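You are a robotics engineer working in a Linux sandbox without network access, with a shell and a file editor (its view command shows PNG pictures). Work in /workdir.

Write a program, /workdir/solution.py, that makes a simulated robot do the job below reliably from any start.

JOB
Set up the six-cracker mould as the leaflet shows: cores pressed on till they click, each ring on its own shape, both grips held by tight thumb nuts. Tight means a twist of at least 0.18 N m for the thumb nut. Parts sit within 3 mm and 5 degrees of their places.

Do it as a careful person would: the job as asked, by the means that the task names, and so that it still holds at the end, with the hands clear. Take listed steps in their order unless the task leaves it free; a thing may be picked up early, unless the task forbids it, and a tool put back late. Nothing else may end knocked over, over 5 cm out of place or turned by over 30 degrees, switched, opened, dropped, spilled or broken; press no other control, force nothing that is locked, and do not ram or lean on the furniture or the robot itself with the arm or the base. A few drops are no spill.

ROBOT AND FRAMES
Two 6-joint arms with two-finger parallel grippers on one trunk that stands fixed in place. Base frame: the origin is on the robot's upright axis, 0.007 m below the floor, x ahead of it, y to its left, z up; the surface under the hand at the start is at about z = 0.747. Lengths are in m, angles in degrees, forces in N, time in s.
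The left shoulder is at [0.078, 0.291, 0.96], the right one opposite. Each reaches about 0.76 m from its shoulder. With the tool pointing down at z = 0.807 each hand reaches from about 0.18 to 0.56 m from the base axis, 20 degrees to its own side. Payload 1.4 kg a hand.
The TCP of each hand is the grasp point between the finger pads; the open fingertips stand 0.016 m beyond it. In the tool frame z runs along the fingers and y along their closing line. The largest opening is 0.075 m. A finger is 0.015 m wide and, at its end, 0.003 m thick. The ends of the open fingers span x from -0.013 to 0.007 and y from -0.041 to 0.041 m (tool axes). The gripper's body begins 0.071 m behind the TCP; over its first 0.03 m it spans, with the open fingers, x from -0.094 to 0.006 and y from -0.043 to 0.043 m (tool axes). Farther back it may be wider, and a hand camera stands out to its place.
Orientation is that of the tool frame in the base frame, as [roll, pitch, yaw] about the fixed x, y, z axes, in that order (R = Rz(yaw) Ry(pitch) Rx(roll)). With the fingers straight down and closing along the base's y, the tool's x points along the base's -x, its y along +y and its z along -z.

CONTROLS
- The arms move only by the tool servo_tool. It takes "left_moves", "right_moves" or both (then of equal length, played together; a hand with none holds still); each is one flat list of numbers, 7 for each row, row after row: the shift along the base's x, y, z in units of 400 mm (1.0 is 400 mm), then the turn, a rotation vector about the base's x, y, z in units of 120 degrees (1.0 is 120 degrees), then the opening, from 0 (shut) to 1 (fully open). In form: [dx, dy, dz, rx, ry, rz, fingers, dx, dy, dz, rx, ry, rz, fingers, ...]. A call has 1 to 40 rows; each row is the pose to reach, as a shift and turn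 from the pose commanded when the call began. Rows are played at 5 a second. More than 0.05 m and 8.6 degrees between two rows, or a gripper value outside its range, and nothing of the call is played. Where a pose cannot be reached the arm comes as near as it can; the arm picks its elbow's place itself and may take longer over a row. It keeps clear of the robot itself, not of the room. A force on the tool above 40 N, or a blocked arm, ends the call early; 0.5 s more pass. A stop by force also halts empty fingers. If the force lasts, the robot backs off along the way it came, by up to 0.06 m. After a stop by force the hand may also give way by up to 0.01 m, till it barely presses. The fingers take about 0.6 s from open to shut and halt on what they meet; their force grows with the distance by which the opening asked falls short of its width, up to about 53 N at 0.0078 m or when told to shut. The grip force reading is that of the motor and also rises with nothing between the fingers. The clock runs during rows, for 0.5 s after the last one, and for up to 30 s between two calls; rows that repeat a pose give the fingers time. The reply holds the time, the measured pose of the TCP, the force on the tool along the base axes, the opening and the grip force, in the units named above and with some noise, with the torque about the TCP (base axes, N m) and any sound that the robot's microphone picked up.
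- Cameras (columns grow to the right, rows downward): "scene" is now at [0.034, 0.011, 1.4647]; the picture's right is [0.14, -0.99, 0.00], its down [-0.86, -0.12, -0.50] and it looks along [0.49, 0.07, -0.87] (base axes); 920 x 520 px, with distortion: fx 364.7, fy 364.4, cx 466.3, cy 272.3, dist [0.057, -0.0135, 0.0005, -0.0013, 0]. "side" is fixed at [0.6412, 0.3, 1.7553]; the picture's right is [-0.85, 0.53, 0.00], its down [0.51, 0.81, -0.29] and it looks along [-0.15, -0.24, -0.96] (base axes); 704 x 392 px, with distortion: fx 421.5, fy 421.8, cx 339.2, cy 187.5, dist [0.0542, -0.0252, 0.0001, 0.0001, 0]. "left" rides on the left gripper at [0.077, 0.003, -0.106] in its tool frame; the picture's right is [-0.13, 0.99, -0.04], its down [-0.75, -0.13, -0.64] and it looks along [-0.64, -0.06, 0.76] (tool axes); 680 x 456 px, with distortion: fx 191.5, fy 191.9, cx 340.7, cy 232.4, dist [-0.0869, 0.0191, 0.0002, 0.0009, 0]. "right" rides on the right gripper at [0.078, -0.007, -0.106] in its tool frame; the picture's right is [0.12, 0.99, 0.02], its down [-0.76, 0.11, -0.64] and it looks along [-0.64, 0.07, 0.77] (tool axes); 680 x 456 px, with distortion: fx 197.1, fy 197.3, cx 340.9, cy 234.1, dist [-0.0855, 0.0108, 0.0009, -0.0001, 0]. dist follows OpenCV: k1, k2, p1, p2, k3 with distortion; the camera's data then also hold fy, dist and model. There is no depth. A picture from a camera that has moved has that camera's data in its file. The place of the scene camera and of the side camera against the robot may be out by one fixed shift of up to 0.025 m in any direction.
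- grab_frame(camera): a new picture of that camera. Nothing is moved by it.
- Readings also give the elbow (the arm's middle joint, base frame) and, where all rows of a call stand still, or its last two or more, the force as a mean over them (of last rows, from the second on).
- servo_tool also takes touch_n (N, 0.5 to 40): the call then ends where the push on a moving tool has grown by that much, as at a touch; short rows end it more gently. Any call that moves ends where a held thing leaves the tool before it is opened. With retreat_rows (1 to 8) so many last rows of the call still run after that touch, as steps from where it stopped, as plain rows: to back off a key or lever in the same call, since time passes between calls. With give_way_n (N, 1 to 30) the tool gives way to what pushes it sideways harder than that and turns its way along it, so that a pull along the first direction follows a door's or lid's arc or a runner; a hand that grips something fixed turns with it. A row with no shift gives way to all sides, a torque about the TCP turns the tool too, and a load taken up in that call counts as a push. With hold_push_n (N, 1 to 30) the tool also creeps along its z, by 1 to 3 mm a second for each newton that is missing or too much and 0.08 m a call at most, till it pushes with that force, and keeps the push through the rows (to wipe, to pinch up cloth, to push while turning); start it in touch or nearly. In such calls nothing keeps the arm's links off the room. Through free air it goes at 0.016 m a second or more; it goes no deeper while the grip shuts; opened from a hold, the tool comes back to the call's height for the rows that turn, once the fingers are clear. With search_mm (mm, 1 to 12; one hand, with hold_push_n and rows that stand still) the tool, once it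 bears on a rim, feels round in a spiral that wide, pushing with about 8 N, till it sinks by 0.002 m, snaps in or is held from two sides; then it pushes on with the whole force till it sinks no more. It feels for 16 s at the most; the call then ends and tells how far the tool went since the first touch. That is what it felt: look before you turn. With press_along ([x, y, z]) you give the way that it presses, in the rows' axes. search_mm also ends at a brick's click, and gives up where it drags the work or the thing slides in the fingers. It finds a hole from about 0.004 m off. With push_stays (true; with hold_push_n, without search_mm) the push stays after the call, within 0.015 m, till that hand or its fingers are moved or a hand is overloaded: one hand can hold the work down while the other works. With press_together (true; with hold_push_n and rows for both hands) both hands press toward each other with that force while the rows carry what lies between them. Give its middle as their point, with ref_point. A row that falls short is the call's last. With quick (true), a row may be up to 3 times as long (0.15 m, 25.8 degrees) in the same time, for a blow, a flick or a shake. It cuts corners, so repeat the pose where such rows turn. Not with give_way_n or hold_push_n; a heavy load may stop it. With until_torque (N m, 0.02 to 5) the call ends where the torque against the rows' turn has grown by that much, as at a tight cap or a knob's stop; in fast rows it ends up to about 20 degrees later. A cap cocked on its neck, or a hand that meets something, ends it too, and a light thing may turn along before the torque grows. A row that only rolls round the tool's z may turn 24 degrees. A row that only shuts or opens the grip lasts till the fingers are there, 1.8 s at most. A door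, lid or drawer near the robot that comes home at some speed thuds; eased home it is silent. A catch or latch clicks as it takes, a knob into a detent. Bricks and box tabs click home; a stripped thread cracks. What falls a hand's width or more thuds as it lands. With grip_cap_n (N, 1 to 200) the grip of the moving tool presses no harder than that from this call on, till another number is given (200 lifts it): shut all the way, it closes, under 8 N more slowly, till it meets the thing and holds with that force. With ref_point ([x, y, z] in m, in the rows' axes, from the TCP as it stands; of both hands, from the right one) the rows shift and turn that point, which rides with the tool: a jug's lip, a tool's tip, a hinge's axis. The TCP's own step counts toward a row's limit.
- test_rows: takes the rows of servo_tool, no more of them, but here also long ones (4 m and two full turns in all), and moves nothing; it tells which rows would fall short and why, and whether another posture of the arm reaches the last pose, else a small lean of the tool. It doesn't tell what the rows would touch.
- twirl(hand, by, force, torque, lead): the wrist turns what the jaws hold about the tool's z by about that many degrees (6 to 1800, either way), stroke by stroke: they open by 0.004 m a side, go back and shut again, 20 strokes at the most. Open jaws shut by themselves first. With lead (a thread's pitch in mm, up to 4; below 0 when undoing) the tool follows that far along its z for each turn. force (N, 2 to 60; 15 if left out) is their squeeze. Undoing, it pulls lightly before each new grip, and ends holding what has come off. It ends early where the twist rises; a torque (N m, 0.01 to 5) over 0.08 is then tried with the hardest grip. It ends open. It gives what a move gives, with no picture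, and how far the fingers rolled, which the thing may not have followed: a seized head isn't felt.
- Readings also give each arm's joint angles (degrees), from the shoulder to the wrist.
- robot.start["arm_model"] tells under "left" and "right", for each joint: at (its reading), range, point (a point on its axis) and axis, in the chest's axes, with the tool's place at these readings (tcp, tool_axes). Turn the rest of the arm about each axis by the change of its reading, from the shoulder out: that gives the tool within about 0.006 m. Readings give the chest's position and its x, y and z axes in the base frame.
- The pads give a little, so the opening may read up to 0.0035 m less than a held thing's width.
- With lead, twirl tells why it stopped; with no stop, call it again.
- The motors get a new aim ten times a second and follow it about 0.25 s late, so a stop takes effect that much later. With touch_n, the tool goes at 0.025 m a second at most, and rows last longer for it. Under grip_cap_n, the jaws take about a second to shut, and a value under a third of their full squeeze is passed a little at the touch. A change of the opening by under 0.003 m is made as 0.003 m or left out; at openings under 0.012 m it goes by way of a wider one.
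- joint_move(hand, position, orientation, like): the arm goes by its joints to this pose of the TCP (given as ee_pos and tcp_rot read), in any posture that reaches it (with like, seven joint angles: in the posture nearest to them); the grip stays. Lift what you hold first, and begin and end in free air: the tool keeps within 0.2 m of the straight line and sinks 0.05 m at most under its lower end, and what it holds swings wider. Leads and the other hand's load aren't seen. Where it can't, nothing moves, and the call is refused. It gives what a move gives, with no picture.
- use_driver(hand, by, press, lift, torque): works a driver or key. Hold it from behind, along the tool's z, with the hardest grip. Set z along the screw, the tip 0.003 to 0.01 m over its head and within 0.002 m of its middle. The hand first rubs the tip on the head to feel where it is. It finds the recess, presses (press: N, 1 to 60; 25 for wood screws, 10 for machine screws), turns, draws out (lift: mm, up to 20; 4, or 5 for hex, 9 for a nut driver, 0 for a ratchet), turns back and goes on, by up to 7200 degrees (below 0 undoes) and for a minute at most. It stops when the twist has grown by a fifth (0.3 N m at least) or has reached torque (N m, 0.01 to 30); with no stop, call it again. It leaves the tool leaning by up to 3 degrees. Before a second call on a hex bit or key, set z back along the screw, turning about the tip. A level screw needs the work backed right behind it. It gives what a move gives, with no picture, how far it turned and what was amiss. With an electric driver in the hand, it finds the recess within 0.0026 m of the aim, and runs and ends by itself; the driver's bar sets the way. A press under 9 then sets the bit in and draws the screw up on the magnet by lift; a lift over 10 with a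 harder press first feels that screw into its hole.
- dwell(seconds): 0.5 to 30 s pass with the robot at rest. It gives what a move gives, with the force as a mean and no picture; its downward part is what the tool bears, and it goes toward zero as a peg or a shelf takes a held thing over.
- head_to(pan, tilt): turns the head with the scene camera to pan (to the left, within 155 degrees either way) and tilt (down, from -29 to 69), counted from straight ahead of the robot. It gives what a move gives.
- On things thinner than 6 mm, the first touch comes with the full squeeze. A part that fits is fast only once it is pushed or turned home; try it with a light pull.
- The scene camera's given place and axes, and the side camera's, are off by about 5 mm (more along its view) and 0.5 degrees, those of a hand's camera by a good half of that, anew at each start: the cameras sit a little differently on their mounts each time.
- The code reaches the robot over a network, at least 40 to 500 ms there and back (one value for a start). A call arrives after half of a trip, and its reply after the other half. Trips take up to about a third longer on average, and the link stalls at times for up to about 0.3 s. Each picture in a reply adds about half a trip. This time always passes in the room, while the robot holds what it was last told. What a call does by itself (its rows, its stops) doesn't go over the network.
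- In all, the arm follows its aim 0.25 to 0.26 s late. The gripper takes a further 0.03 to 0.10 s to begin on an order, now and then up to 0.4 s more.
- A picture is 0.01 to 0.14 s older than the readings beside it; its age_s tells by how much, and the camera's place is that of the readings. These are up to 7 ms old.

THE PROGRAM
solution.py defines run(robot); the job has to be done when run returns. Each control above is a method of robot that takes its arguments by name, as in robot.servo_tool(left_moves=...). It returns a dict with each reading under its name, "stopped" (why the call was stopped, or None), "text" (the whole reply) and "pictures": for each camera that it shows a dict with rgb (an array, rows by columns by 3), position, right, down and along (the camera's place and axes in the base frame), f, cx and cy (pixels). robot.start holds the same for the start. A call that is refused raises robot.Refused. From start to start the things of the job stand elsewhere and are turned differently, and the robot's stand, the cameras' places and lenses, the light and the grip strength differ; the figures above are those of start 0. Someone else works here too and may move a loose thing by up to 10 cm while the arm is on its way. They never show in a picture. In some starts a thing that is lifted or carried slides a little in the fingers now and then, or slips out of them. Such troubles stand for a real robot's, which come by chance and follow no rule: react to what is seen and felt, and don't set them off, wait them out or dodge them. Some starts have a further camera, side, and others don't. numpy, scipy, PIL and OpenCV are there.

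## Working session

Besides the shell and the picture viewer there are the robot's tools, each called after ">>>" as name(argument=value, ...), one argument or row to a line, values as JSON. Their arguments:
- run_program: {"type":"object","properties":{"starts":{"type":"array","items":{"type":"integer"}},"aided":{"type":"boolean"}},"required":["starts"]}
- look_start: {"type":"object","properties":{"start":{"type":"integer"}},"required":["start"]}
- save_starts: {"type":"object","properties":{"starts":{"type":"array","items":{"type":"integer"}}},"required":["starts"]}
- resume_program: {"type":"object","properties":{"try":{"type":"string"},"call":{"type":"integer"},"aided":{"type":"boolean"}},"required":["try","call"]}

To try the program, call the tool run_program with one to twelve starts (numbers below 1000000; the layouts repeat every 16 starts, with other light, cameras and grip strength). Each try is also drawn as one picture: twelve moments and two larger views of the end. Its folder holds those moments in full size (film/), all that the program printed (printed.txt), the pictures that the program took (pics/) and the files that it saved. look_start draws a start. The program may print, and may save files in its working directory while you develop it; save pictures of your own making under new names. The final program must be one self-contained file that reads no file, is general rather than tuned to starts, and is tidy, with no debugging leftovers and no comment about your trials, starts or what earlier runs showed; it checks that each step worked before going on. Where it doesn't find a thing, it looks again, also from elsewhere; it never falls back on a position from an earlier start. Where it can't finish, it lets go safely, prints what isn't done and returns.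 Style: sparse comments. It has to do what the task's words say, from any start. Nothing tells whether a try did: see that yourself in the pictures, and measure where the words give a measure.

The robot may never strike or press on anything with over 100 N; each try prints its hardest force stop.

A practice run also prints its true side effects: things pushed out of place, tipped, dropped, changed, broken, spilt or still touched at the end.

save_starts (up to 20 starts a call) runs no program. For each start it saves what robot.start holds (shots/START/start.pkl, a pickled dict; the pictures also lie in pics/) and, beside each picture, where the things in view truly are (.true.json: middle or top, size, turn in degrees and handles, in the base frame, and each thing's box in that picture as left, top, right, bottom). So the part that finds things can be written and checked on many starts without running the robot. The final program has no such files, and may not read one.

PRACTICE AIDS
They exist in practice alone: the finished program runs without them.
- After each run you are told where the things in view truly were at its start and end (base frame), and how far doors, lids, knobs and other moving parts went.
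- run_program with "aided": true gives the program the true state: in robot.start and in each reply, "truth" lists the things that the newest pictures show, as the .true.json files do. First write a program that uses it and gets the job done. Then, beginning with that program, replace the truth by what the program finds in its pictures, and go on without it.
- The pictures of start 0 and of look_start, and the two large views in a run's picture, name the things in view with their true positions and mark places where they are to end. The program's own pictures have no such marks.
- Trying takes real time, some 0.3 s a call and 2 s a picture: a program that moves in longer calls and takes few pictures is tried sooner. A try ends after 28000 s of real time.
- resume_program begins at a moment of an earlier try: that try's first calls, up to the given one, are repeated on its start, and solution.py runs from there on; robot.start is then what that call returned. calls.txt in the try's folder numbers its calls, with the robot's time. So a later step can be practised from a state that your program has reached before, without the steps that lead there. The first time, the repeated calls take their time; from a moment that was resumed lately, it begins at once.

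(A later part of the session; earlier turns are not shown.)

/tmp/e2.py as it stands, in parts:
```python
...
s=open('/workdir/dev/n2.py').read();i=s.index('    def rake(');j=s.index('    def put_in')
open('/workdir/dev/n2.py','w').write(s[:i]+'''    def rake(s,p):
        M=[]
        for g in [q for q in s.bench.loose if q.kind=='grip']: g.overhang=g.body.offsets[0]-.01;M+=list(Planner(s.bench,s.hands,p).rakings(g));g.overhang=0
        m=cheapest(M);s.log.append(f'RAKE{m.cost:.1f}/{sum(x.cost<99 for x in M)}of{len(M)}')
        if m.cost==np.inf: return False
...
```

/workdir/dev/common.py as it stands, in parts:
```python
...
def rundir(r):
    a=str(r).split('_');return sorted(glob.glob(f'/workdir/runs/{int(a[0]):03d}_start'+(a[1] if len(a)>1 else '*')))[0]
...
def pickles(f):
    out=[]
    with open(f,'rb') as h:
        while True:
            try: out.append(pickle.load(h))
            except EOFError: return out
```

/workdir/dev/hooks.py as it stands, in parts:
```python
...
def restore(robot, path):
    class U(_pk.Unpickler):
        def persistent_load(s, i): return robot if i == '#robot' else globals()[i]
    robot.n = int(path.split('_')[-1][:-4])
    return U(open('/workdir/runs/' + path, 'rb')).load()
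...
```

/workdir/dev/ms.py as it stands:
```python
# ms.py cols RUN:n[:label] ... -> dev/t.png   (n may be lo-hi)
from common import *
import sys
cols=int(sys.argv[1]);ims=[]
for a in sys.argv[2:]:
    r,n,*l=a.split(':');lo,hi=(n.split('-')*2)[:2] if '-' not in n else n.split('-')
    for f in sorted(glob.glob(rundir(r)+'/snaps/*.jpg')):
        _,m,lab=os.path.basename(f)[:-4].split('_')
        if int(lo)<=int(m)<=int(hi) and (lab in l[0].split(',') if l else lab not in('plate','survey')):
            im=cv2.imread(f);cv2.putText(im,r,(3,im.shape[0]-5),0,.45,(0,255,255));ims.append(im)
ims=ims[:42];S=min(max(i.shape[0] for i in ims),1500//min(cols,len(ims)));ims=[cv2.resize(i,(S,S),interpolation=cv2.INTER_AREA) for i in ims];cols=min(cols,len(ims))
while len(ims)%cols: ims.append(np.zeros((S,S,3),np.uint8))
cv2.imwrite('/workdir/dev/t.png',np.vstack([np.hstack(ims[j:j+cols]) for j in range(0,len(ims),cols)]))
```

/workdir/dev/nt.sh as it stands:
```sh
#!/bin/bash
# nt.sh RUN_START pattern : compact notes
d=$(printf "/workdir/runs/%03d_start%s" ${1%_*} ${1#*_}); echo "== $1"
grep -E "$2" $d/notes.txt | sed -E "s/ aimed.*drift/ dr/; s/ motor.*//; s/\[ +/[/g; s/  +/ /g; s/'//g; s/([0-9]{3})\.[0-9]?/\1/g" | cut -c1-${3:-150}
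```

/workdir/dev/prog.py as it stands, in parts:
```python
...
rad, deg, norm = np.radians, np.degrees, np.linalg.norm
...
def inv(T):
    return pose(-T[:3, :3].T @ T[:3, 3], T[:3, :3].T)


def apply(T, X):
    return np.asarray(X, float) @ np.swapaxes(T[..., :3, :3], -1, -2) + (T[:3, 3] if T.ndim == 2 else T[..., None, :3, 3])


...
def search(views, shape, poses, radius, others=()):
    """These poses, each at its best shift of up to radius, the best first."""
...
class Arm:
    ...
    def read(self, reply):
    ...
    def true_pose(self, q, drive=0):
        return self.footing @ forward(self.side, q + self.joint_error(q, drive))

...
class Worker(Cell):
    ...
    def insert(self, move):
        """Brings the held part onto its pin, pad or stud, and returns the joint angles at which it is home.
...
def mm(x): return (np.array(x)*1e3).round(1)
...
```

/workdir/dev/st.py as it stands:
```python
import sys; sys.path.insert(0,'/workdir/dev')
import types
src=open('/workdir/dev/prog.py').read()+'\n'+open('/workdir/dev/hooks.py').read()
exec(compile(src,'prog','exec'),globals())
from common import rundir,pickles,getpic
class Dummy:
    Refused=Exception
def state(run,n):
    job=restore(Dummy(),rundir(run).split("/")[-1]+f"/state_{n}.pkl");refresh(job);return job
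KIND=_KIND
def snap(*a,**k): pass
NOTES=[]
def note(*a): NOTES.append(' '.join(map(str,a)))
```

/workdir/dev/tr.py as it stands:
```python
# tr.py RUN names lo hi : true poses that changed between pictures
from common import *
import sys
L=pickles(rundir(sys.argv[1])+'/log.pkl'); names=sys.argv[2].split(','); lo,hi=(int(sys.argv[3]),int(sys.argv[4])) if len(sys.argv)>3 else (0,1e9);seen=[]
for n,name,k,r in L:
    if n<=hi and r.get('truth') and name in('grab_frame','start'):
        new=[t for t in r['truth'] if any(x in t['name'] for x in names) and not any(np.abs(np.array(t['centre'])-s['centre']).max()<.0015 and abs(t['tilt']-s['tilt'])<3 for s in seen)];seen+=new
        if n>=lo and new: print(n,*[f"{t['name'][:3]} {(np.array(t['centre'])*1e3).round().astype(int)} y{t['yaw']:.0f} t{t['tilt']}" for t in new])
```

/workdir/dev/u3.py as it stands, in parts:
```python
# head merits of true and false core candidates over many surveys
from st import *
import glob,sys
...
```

```bash
cd /workdir; for s in 118 120 123; do grep -B9 -A3 -E "TROUBLE.*(left the tool|slipped|did not close)" runs/041_start$s/notes.txt | cut -c1-210; echo; done
```

```text
  align 1 [0. 0. 0.]
  locate nut [ 0.  0. -0.] tilt 0 merit 0.84
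  felt -2.5 [-4.4, -0.1, 3.3]
  locate nut [ 1.5  1.  -0.1] tilt 0 merit 0.69
  landed [-4.8  0.1 -1.6] opening 45.1
  felt -0.1 [-1.1, -1.2, 6.8]
  locate nut [ 0.3 -0.  -0. ] tilt 0 merit 0.64
  landed [-0.  -1.9 -1.6] opening 45.1
  held [ 0.2 -0.  -0.4] [ 0.   0.6 -0. ] merit 0.62 gap -1.4
TROUBLE 652 stopped in row 6 (right hand): the held thing left the tool; the commanded pose is now the measured one ['advance', '<genexpr>', 'deliver', 'put_in', 'insert', 'approach', 'route', 'swing', 'servo']
plate [-0.1 -0.   0.   0.   0.  -0.1] 0.76
STATE 658 6 6 2 1
  align 1 [-1.5 -1.5  0. ]

  locate nut [1.  1.3 1.7] tilt 90 merit 0.45
  hole nut tilt 90 cos 0.74 measure 0.46
MOVE 101 nut [428.9  56.9 757.5] tilt 90 cost 2.5 ('right', 50, 2, 'None', [493.3, 36.4, 770.1], -210, 39)
  align 4 [0. 0. 0.]
  locate nut [-0.9  1.5 -0.5] tilt 88 merit 0.61
  locate nut [-0.9 -0.1  0.5] tilt 90 merit 0.43
  landed [6.3 2.4 5. ] opening 33.3
  locate nut [ 1.  -1.3 -0.5] tilt 90 merit 0.32
  landed [2.5 2.7 5.6] opening 33.3
TROUBLE 113 a nut slipped out of the fingers ['draw_board', '<genexpr>', 'deliver', 'take', 'check_hold']
plate [ 0.  0. -0. -0.  0. -0.] 0.97
audit 120 MISSED core [0.421, -0.003, 0.753] t90; EXTRA core [0.403 0.053 0.758]
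STATE 121 0 0 0 0

  landed [ 0.7 -0.1  1.6] opening 71.8
  held [2.2 0.2 2. ] [ 0.1 -0.1 -0. ] merit 0.87 gap -1.0
  held [ 0.2 -0.   0. ] [ 0.  -0.6  0. ] merit 0.89 gap -1.0
  set down [ 0.6 -0.5  1.3] tilt 0
MOVE 406 pink [ 432.9 -105.2  763. ] tilt 0 cost 0.3 ('left', 25, -45, 'far middle pink ring', [549.5, 130.2, 788.1], -46, 24)
  align 3 [ 0.  -4.5  0. ]
  locate pink [-0.2  0.3  0.5] tilt 0 merit 0.91
  locate pink [-0.6  0.9  1.5] tilt 0 merit 0.20
  landed [-0.1  0.7 -0.2] opening 71.8
TROUBLE 413 the fingers did not close on a pink ring ['advance', '<genexpr>', 'deliver', 'take']
plate [0.  0.  0.  0.  0.  0.1] 0.87
STATE 421 6 3 0 0
MOVE 421 pink [ 471.1 -137.4  763. ] tilt 0 cost 0.6 ('left', 35, -47, 'far middle pink ring', [547.6, 127.6, 787.5], 13, 35)
```

```bash
cd /workdir; cat dev/src/d_arm.py
```

```text
# ---------------------------------------------------------------- arms

STIFFNESS = np.array([80.0, 80, 80, 10, 10, 10])
FULL_GAP = 0.075
SLIDING_LAG = rad([0.24, 0.8, 0.2, 0.2, 0.38, 0.34])
FINGER = np.array([(0.007, 0, 0.015), (-0.004, 0, 0.015), (0.007, 0.003, 0.015), (0.009, 0.022, -0.057),
                   (0.009, 0.023, -0.072), (0.009, 0, -0.072), (-0.06, 0, -0.07), (-0.06, 0.023, -0.07)])
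PALM = np.array(list(itertools.product((0.008, -0.09), (-0.045, 0.045), (-0.068, -0.11))))
WRIST_BLOCK = np.array(list(itertools.product((-0.012, -0.075), (-0.032, 0.032), (-0.10, -0.19))))


def weight_torques(q):
    """Rough torque of gravity on the pitching joints and the wrist."""
    upper, fore, hand = q[1], q[1] + q[2], q[1] + q[2] + q[3]
    wrist = 1.3 * np.sin(hand) - 0.07 * np.cos(hand)
    elbow = wrist + 4.1 * np.sin(fore - 0.24)
    return np.array([0, elbow + 7 * np.sin(upper), elbow, wrist, 0.5 * np.sin(q[4]) * np.cos(hand), 0])


def camera_pose(picture):
    u, _, v = np.linalg.svd(np.array([picture["right"], picture["down"], picture["along"]], float).T)
    return pose(picture["position"], u @ v)


def servo(paths, may_stop=False, **options):
    """Plays a list of joint aims for each of one or two arms."""
    arms = list(paths)
    paths = {arm: np.clip(paths[arm], JOINT_MIN + 0.005, JOINT_MAX - 0.005) for arm in arms}
    for first in range(0, len(paths[arms[0]]), 40):
        moves = {arm.name + "_moves": arm.rows(paths[arm][first:first + 40]) for arm in arms}
        reply = arms[0].robot.servo_tool(**moves, **options)
        fell_short = "out of reach" in reply["text"]
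        for arm in arms:
            arm.aim = np.array(paths[arm][first:first + 40][-1])
            arm.read(reply)
            if reply["stopped"] or fell_short:
                arm.aim, arm.aim_known = arm.q.copy(), False
        if fell_short:
            raise Trouble("a move fell short")
        if reply["stopped"]:
            if not may_stop:
                raise Trouble(reply["stopped"])
            break
    return reply


class Arm:
    """One arm. Its joints are soft: aim is what they are told, q what the motors read, tool where the hand truly is."""

    def __init__(self, robot, name):
        self.robot, self.name, self.side = robot, name, {"left": -1, "right": 1}[name]
        self.errors, self.lag = np.zeros(30), SLIDING_LAG.copy()
        self.held, self.hold, self.sounds = None, None, []
        self.read(robot.start)
        self.palette, self.mount = Palette(), inv(forward(self.side, self.q)) @ camera_pose(robot.start["pictures"][name])
        self.first_q, self.aim, self.aim_known = self.q, self.q.copy(), False
        self.opening = self.width = FULL_GAP

    def read(self, reply):
        def value(key):
            return np.array(reply[f"{self.name}_{key}"], float)

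        q = rad(np.delete(value("joint angles"), 2) - [0, 0, 0, 0, 90, 0])
        T = pose(value("ee_pos"), Rotation.from_euler("xyz", value("tcp_rot"), degrees=True).as_matrix())
        weight = np.array([10.0, 10, 10, 1, 1, 1])
        A = np.vstack([jacobian(self.side, q, T[:3, 3]) * weight[:, None], np.eye(6)])
        self.q = q + np.linalg.lstsq(A, np.r_[weight * difference(T, forward(self.side, q)), np.zeros(6)], rcond=None)[0]
        self.gap, self.twist = float(value("finger_gap")), value("torque")[2]
        self.sounds += [line for line in reply["text"].splitlines() if line.startswith("heard")]
        if self.held:
            self.held.T = self.tool @ self.hold

    @property
    def drive(self):
        return np.clip((self.aim - self.q) / rad(0.1), -1, 1)

    @property
    def camera_mount(self):
        return twisted(self.mount, self.errors[6:12])

    @property
    def root(self):
        return arm_root(self.side) + self.errors[24:27]

    @property
    def footing(self):
        """How the arm as a whole sits off its place on the trunk."""
        return pose(self.root, rot(self.errors[27:])) @ pose(-arm_root(self.side))

    def joint_error(self, q, drive):
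        """True angles minus readings: offsets, backlash and bending under the arm's weight."""
        offset, _, backlash, bending, _ = self.errors.reshape(5, 6)
        return offset - backlash * drive + bending * weight_torques(q)

    def true_pose(self, q, drive=0):
        return self.footing @ forward(self.side, q + self.joint_error(q, drive))

    @property
    def tool(self):
        return self.true_pose(self.q, self.drive)

    def pinch_jacobian(self, q):
        q = q + self.joint_error(q, 0)
        return jacobian(self.side, q, apply(forward(self.side, q), PINCH))[:3]

    def bearing(self, point):
        return angle_of(point[:3] - self.root)

    def distance(self, point):
        return norm((point[:3] - self.root)[:2])

    def spare(self, T, opening=0.0):
        """The angle left to the nearest joint limit at each of these poses; nearness to the robot's body counts likewise."""
        q = inverse(self.side, inv(self.footing) @ T) - self.errors[:6]
        joints = (np.minimum(q - JOINT_MIN, JOINT_MAX - q) * [1, 1, 0.5, 1, 1, 1]).min(-1)
        return np.nan_to_num(np.minimum(joints, 6 * body_clearance(self.side, q, opening)), nan=-1.0)

    def solve(self, T, drive=0):
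        if self.spare(T) < rad(-2.5):
            raise Trouble("a pose is out of reach")
        q = inverse(self.side, inv(self.footing) @ T)
        return q - self.joint_error(q, drive)

    def rows(self, path):
        start = forward(self.side, self.aim)
        steps = [difference(forward(self.side, q), start) for q in path]
        return [float(x) for d in steps for x in (*d[:3] / 0.4, *deg(d[3:]) / 120, self.opening / FULL_GAP)]

    def line(self, start, end, speed=0.2, least=1):
        """Joint aims from start to end, at up to speed metres a second and easing in and out."""
        poses = [forward(self.side, q) for q in np.linspace(start, end, 9)]
        steps = np.array([difference(b, a) for a, b in zip(poses, poses[1:])])
        length = 8 * max(norm(steps[:, :3], axis=1).max(), 0.3 * norm(steps[:, 3:], axis=1).max())
        count = max(int(np.ceil(1.25 * length / (0.2 * speed))), least)
        return [start + (t - 0.25 * np.sin(2 * np.pi * t) / (2 * np.pi)) * (end - start) for t in np.arange(1, count + 1) / count]

    def reset_aim(self):
        """After a stop the aim is unknown; a joint move to where the arm stands sets it anew."""
        if self.aim_known:
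            return
        T = forward(self.side, self.q)
        try:
            reply = self.robot.joint_move(hand=self.name, position=T[:3, 3].tolist(),
                                          orientation=Rotation.from_matrix(T[:3, :3]).as_euler("xyz", degrees=True).tolist())
        except self.robot.Refused:
            return
        self.aim, self.aim_known = self.q.copy(), not reply["stopped"]
        self.read(reply)

    def swing(self, *stations):
        self.reset_aim()
        servo({self: [q for a, b in zip((self.aim,) + stations, stations) for q in self.line(a, b)]})
        self.aim_known &= abs(self.aim - self.q).max() < rad(2.2)
        if not self.aim_known: note('  DESYNC', self.robot.n, deg(self.aim - self.q).round(1))  # dev

    def descent(self, q):
        """A step of the joints that lowers the pinch straight by 3 cm with every joint turning, so that none sticks."""
        J, step, give = self.pinch_jacobian(q), rad([1.0, 2.8, 2.3, 0, 0, 2.0]), np.array([0.01, 1, 1, 100, 100, 0.01])
        return step + give * (J.T @ np.linalg.solve(J * give @ J.T, -0.03 * UP - J @ step))

    def above(self, q, height):
        for _ in range(3):
            q = q - self.descent(q) * height / 0.09
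        return q

    def land(self, T, height=0.03, free=False):
        """Comes down to a pose from straight above it, allowing for the joints' friction. free: it meets nothing there."""
        self.reset_aim()
        way = np.clip(self.descent(self.solve(T)) / (2 * self.lag), -1, 1)
        goal = self.solve(T, way)
        path = self.line(self.aim, self.above(goal, height), 0.1, 2)
        path += [self.above(goal, h) + way * self.lag for h in np.linspace(height, 0, int(height / 0.0075 + 1.5))[1:]]
        servo({self: path})
        if free:
            self.lag = np.clip(self.lag + 0.15 * way * (goal - self.q), 0.4 * SLIDING_LAG, 1.8 * SLIDING_LAG)

    def rise(self, height):
        self.reset_aim()
        way = np.clip(self.descent(self.q) / (2 * self.lag), -1, 1)
        path = [self.above(self.q, h) - way * self.lag for h in np.linspace(0, height, int(height / 0.01 + 2))[1:]]
        servo({self: self.line(self.aim, path[0]) + path[1:]})

    def pushing(self, q, force):
        """The aim at which the arm, held up at q, pushes with this force."""
        return q + force @ self.pinch_jacobian(q) / STIFFNESS

    def bear(self, q, force, speed=0.1, may_stop=False):
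        return servo({self: self.line(self.aim, self.pushing(q, -force * UP), speed, 3)}, may_stop)

    def wiggle(self, T, force):
        """Bears down lightly at T while it twists the held part to and fro and pushes it round with growing force."""
        middle, path = (T @ self.hold)[:3, 3], []
        for i, size in enumerate(np.r_[np.linspace(0.2, 1, 26), 0.5, 0]):
            turn = pose(middle, rot_z(rad(3) * np.sin(np.pi * (i + 1) / 2))) @ pose(-middle)
            path.append(self.pushing(self.solve(turn @ T), force * size * heading(0.7 * i) - 2.5 * UP))
        servo({self: self.line(self.aim, path[0]) + path[1:]})

    def relax(self, opening=None):
        """Takes the load off what the hand touches, and then opens if told to."""
        self.reset_aim()
        servo({self: self.line(self.aim, self.q, 0.1, 2)})
        if opening:
            self.fingers(opening)

    def tracing(self, poses, force=0):
        """Aims that lead the hand through these poses against its friction."""
        qs = np.array([self.solve(T) for T in poses])
        ways = np.clip(np.gradient(qs, axis=0) / rad(0.1), -1, 1)
        path = [self.pushing(q, -force * UP) + way * self.lag for q, way in zip(qs, ways)]
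        return self.line(self.aim, path[0]) + path[1:]

    def fingers(self, opening, force=200):
        self.opening = float(np.clip(opening, 0, FULL_GAP))
        servo({self: [self.aim] * 3}, grip_cap_n=force)

    @property
    def gripping(self):
        return self.gap > 0.0004 and abs(self.gap + 0.001 - self.width) < 0.0035

    def clasp(self, width, force=200):
        """Shuts the fingers and tells whether they met something of this width."""
        self.width = width
        self.fingers(0, force)
        return self.gripping

    def shoot(self):
        """A picture and the readings that go with it. A hand that is still sliding is waited for."""
        for _ in range(4):
            picture, before = self.robot.grab_frame(camera=self.name)["pictures"][self.name], self.tool
            self.q = inverse(self.side, camera_pose(picture) @ inv(self.mount))
            if norm((self.tool - before)[:3, 3]) < 0.0025:
                break
        return picture, self.q, self.drive, self.gap

    def view(self, picture, q, drive, gap):
        tool = self.true_pose(q, drive)
        view = View(picture, tool @ self.camera_mount, self.palette)
        view.tool = tool
        for side in (-1, 1):
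            view.hide(apply(tool, (FINGER + [0, gap / 2, 0]) * [1, side, 1]), 2)
        for block in (PALM, WRIST_BLOCK):
            view.hide(apply(tool, block), 4)
        return view

    def look(self):
        return self.view(*self.shoot())
```

```bash
cd /workdir; python3 dev/tr.py 41_118 nut 640 665 | cut -c1-200; echo; python3 dev/tr.py 41_120 nut,core 60 122 | cut -c1-200;  bash dev/nt.sh 41_120 'MOVE|TROUBLE|audit|draw' | head -12 | cut -c1-170; echo; python3 dev/tr.py 41_123 six 395 422 | cut -c1-200; python3 dev/ms.py 7 41_118:644-652 41_120:98-113
```

```text
651 thu [ 373 -212  796] y167 t3
657 thu [ 477 -163  758] y-178 t0

85 mou [400 -82 790] y-20 t89
87 mou [502  78 811] y-136 t11
94 mou [503  81 766] y-135 t0 mou [ 450 -305  762] y79 t90
113 thu [421  54 791] y-148 t36
120 thu [421  55 751] y-139 t0
== 41_120
k 0.972 draw 0.135 board [166 301] strip 37.0
audit 59 MISSED core [0.421, -0.003, 0.753] t90; EXTRA core [0.381 -0.264 0.754]
TROUBLE 64 a core is not where it was seen [draw_board, <genexpr>, deliver, inspect, locate]
MOVE 76 core [402 -81.1 755] tilt 90 cost 1.8 (left, 50, -65, None, [498, 77.5, 775], -135, 35)
MOVE 101 nut [428 56.9 757] tilt 90 cost 2.5 (right, 50, 2, None, [493, 36.4, 770], -210, 39)
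TROUBLE 113 a nut slipped out of the fingers [draw_board, <genexpr>, deliver, take, check_hold]
audit 120 MISSED core [0.421, -0.003, 0.753] t90; EXTRA core [0.403 0.053 0.758]
TROUBLE 125 a core is not where it was seen [draw_board, <genexpr>, deliver, inspect, locate]
audit 132 MISSED core [0.421, -0.003, 0.753] t90
MOVE 137 nut [420 57.3 752] tilt 0 cost 1.8 (left, 20, -9, None, [546, 47.3, 772], -45, 20)
MOVE 162 core [421 -0.9 753] tilt 90 cost 5.5 (left, 15, -9, None, [505, 130, 771], -120, 15)

399 six [ 554 -147  797] y78 t4
401 six [ 428 -108  798] y107 t3
409 six [ 431 -106  761] y105 t0
412 six [ 471 -137  761] y104 t0
```

View /workdir/dev/t.png

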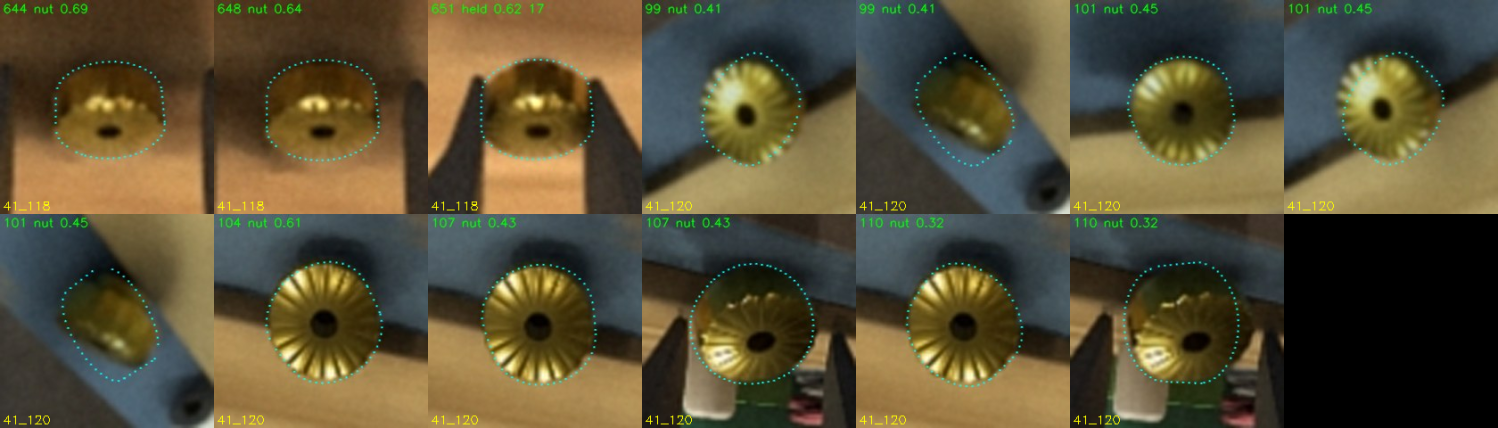

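```bash
cd /workdir; cat > dev/u4.py <<'E'
# every slip trouble: stage, and where the part ended relative to the plate
from common import *
import re,glob
for d in sorted(glob.glob('runs/03[3-9]_*')+glob.glob('runs/04*')):
    try: N=open(d+'/notes.txt').read().split('\n')
    except Exception: continue
    L=None
    for i,l in enumerate(N):
        if l.startswith('MOVE'): kind=l.split()[2]
        if l.startswith('tighten'): kind='nut'
        if l.startswith('TROUBLE') and re.search('left the tool|slipped|has left its',l):
            n=int(l.split()[1]);L=L or pickles(d+'/log.pkl');name={'nut':'thumb nut','core':'mould core','grip':'wooden grip'}.get(kind,'ring')
            S=[(m,r['truth']) for m,nm,k,r in L if nm=='grab_frame' and k['camera']=='scene' and r.get('truth')]
            a=[t for m,t in S if m<n][-1:];b=[t for m,t in S if m>n][:1]
            if not a or not b: continue
            new=[t for t in b[0] if name in t['name'] and all(np.linalg.norm(np.array(t['centre'])-s['centre'])>.002 for s in a[0])]
            p=[t for t in b[0] if 'plate' in t['name']][0];c,s=np.cos(np.radians(p['yaw'])),np.sin(np.radians(p['yaw']))
            out=[((np.array([[c,s,0],[-s,c,0],[0,0,1]])@(np.array(t['centre'])-p['centre'])*1e3).round().astype(int).tolist(),t['tilt']) for t in new]
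            print(d[5:],n,kind,re.findall(r'row \d+',l),re.findall(r"'(\w+)'",l)[1:5],out)
E
python3 dev/u4.py
```

```text
Traceback (most recent call last):
  File "/workdir/dev/u4.py", line 17, in <module>
    p=[t for t in b[0] if 'plate' in t['name']][0];c,s=np.cos(np.radians(p['yaw'])),np.sin(np.radians(p['yaw']))
      ~~~~~~~~~~~~~~~~~~~~~~~~~~~~~~~~~~~~~~~~~^^^
IndexError: list index out of range
```

```bash
cd /workdir; python3 - <<'E'
import re
s=open('dev/u4.py').read()
s=s.replace("from common import *","from st import *")
s=s.replace("""p=[t for t in b[0] if 'plate' in t['name']][0];c,s=np.cos(np.radians(p['yaw'])),np.sin(np.radians(p['yaw']))""","""P=restore(Dummy(),d[5:]+f'/state_{st}.pkl').bench.plate;p={'centre':P[:3,3]};c,s=P[:2,0]""")
s=s.replace("        if l.startswith('tighten')","        if l.startswith('STATE'): st=int(l.split()[1])\n        if l.startswith('tighten')")
open('dev/u4.py','w').write(s)
E
python3 dev/u4.py
```

```text
033_start47 647 pink ['row 4'] ['free', 'fetch', 'servo'] [([176, 296, 3], 90)]
034_start71 841 nut ['row 5'] ['deliver', 'take', 'rise', 'servo'] [([-172, -255, -15], 180)]
034_start71 882 nut [] ['tighten', 'confirm'] [([-457, 114, -713], 180)]
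034_start79 939 nut ['row 2'] ['tighten', 'twist_tight', 'servo'] [([-2, -139, 20], 0)]
037_start85 614 nut [] ['deliver', 'put_in', 'confirm'] [([-14, 152, 24], 50)]
037_start86 646 nut [] ['deliver', 'put_in', 'confirm'] [([-13, 144, 22], 49)]
037_start86 677 nut [] ['deliver', 'put_in', 'confirm'] [([8, 150, 21], 31)]
037_start86 715 nut [] ['deliver', 'put_in', 'confirm'] [([-13, 140, 21], 22)]
037_start87 667 nut [] ['deliver', 'put_in', 'confirm'] [([-10, -144, 24], 42)]
037_start87 766 nut [] ['deliver', 'put_in', 'confirm'] [([12, -158, 23], 20)]
037_start87 784 nut ['row 5'] ['deliver', 'take', 'rise', 'servo'] []
037_start89 733 nut ['row 6'] ['deliver', 'put_in', 'insert', 'approach'] [([-130, 202, -18], 180)]
037_start89 760 nut [] ['deliver', 'put_in', 'confirm'] [([-10, -146, 27], 140)]
037_start89 791 nut [] ['deliver', 'put_in', 'confirm'] [([1, -118, 6], 135)]
037_start93 545 yellow [] ['deliver', 'put_in', 'confirm'] [([41, -77, 0], 0)]
038_start80 311 nut ['row 3'] ['deliver', 'take', 'clasp', 'fingers'] [([33, 222, -17], 180)]
038_start80 361 nut ['row 5'] ['deliver', 'take', 'rise', 'servo'] [([-562, 155, -766], 180)]
038_start87 357 nut ['row 2'] ['tighten', 'twist_tight', 'servo'] [([-3, -153, 23], 0)]
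038_start87 425 nut ['row 1'] ['tighten', 'twist_tight', 'servo'] [([-2, -153, 21], 0)]
038_start87 449 nut ['row 2'] ['tighten', 'twist_tight', 'servo'] []
038_start87 510 nut ['row 14'] ['deliver', 'set_down', 'approach', 'route'] [([-142, 93, -16], 180)]
038_start89 334 nut [] ['deliver', 'put_in', 'confirm'] [([-13, -155, 24], 47)]
038_start89 352 nut ['row 5'] ['deliver', 'take', 'rise', 'servo'] [([-13, -161, 26], 90)]
040_start100 569 nut ['row 4'] ['deliver', 'put_in', 'insert', 'approach'] [([-150, 195, -17], 180)]
040_start100 591 nut ['row 5'] ['deliver', 'take', 'rise', 'servo'] [([-157, 190, -17], 180)]
040_start100 770 nut ['row 6'] ['deliver', 'put_in', 'insert', 'approach'] [([-134, -128, -17], 180)]
040_start103 1104 nut ['row 3'] ['tighten', 'twist_tight', 'fingers', 'servo'] []
040_start103 1205 nut ['row 3'] ['tighten', 'twist_tight', 'fingers', 'servo'] []
040_start103 1275 nut ['row 3'] ['tighten', 'twist_tight', 'fingers', 'servo'] []
040_start106 78 nut ['row 4'] ['deliver', 'set_down', 'approach', 'route'] [([-193, 207, -14], 0)]
041_start118 652 nut ['row 6'] ['deliver', 'put_in', 'insert', 'approach'] [([-84, -199, -16], 0)]
041_start120 113 nut [] ['deliver', 'take', 'check_hold'] [([-257, 187, -24], 0)]
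```

```bash
cd /workdir; cat > dev/u5.py <<'E'
# true in-hand motion between the picture after the lift and the next one
from st import *
import glob,re
from collections import defaultdict
for d in sorted(glob.glob('runs/04[01]_*')):
    L=pickles(d+'/log.pkl');N=open(d+'/notes.txt').read().split('\n');out=defaultdict(list)
    F=sorted(glob.glob(d+'/snaps/*held.jpg'));held=[int(f.split('_')[-2]) for f in F]
    moves=[(int(l.split()[1]),l.split()[2]) for l in N if l.startswith('MOVE')]
    s0=[int(l.split()[1]) for l in N if l.startswith('STATE')][0];run=d[6:8]+'_'+d.split('start')[1];job=state(run,s0);D={n:(nm,k,r) for n,nm,k,r in L}
    for (n,kind),(n2,_) in zip(moves,moves[1:]+[(9999,0)]):
        h=[x for x in held if n<x<=n2][:2]
        if len(h)<2: continue
        P=[]
        for x in h:
            a=job.arms[D[x][1]['camera']=='right'];m=max(k for k in D if k<x and a.name+'_ee_pos' in D[k][2]);a.held=None;a.read(D[m][2]);T=a.true_pose(a.q)
            t=min([t for t in D[x][2]['truth'] if KIND.get(t['name'])==kind] or [dict(centre=[9,9,9],tilt=0)],key=lambda t:norm(T[:3,3]-t['centre']));P.append((apply(inv(T),np.array(t['centre'])),a.gap))
        e=P[1][0]-P[0][0]
        if norm(e[[0,2]])>0.0035 and norm(e)<.1 or abs(P[1][1]-P[0][1])>.0004: out[kind].append((n,*[int(round(v)) for v in e[[0,2]]*1e3],float(mm(P[1][1]-P[0][1]))))
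    print(run,dict((k,v) for k,v in out.items() if k!='core'))
E
python3 dev/u5.py | cut -c1-250; python3 - <<'E'
import sys; sys.path.insert(0,'/workdir/dev')
from common import *
for n,nm,k,r in pickles(rundir('41_118')+'/log.pkl'):
    if n in (649,650,652): print(n,r['t'],r['right_finger_gap'],r['right_gripper_force'],r['right_ee_pos'],[l for l in r['text'].split('\n') if 'heard' in l or 'stopped' in l])
E
```

```text
40_100 {'yellow': [(426, -4, 1, 0.0)], 'pink': [(447, -3, 2, 0.0)], 'green': [(468, 6, -3, 0.0)], 'grip': [(510, -4, 2, 0.0), (531, -7, 0, 0.0)], 'nut': [(652, -6, 1, 0.0), (780, 3, -3, 0.2), (824, 6, -2, 0.0)]}
40_101 {'pink': [(423, 5, -2, 0.0)], 'yellow': [(465, 1, 9, 0.0)], 'green': [(514, -2, -7, 0.0)], 'grip': [(541, -6, 2, 0.0)]}
40_103 {'pink': [(356, 8, -3, 0.0)], 'green': [(458, 4, -2, 0.0)], 'grip': [(480, 6, -4, -0.2)], 'nut': [(660, 4, -1, 0.0)]}
40_105 {}
40_106 {'pink': [(566, -11, 2, -0.2), (630, 0, -5, 0.0)], 'yellow': [(609, 2, -4, 0.0), (672, -4, -1, 0.0)], 'grip': [(699, 7, -3, 0.0), (723, -7, 3, 0.0)]}
40_109 {'pink': [(431, -6, 0, 0.0)], 'green': [(494, -5, -1, 0.0)], 'yellow': [(539, 1, -4, 0.0)], 'grip': [(560, 7, -2, 0.0)], 'nut': [(609, -4, 0, 0.0)]}
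40_110 {}
40_111 {'green': [(482, -1, 0, -0.6), (585, -6, 0, 0.0)], 'grip': [(658, -2, -3, 0.0)]}
40_96 {}
40_97 {'green': [(521, -4, 2, 0.0)]}
40_98 {'green': [(542, -6, 0, 0.0)]}
40_99 {'pink': [(433, 4, -2, 0.0)], 'grip': [(538, -7, 1, 0.0), (562, 4, -4, 0.0)]}
41_112 {}
41_113 {'yellow': [(454, 4, 0, 0.0)], 'green': [(496, -5, 0, 0.0)]}
41_114 {'green': [(498, -4, 0, 0.0)]}
41_116 {}
41_118 {'green': [(426, -4, -1, 0.0)]}
41_119 {'pink': [(360, 9, -3, 0.0)], 'green': [(460, 5, -3, 0.0)], 'grip': [(485, 6, -2, 0.0)], 'nut': [(537, 4, -1, 0.0), (679, 4, -3, 0.0)]}
41_120 {'green': [(531, -4, -2, 0.0)]}
41_121 {'green': [(428, 2, 3, 0.0)], 'grip': [(570, 3, -1, 0.0)]}
41_122 {'pink': [(425, -5, 0, 0.0), (488, -3, -2, 0.0)], 'yellow': [(530, -4, 0, 0.0)]}
41_123 {'pink': [(421, -4, -3, 0.0)], 'green': [(457, -2, -3, 0.0)]}
41_124 {'pink': [(374, -6, 1, 0.0)], 'green': [(437, 7, -5, 0.0)], 'grip': [(502, 6, -2, 0.0)]}
41_126 {'green': [(376, 3, -1, 0.0)], 'yellow': [(466, -2, 6, 0.0)], 'grip': [(535, -6, 4, 0.0)]}
649 1193.7 0.0237 54.8 [0.3764, -0.2138, 0.7649] []
650 1195.5 0.0237 54.9 [0.3727, -0.2146, 0.8044] []
652 1198.3 0.0 39.5 [0.51, -0.1412, 0.8429] ['stopped in row 6 (right hand): the held thing left the tool; the commanded pose is now the measured one']
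```

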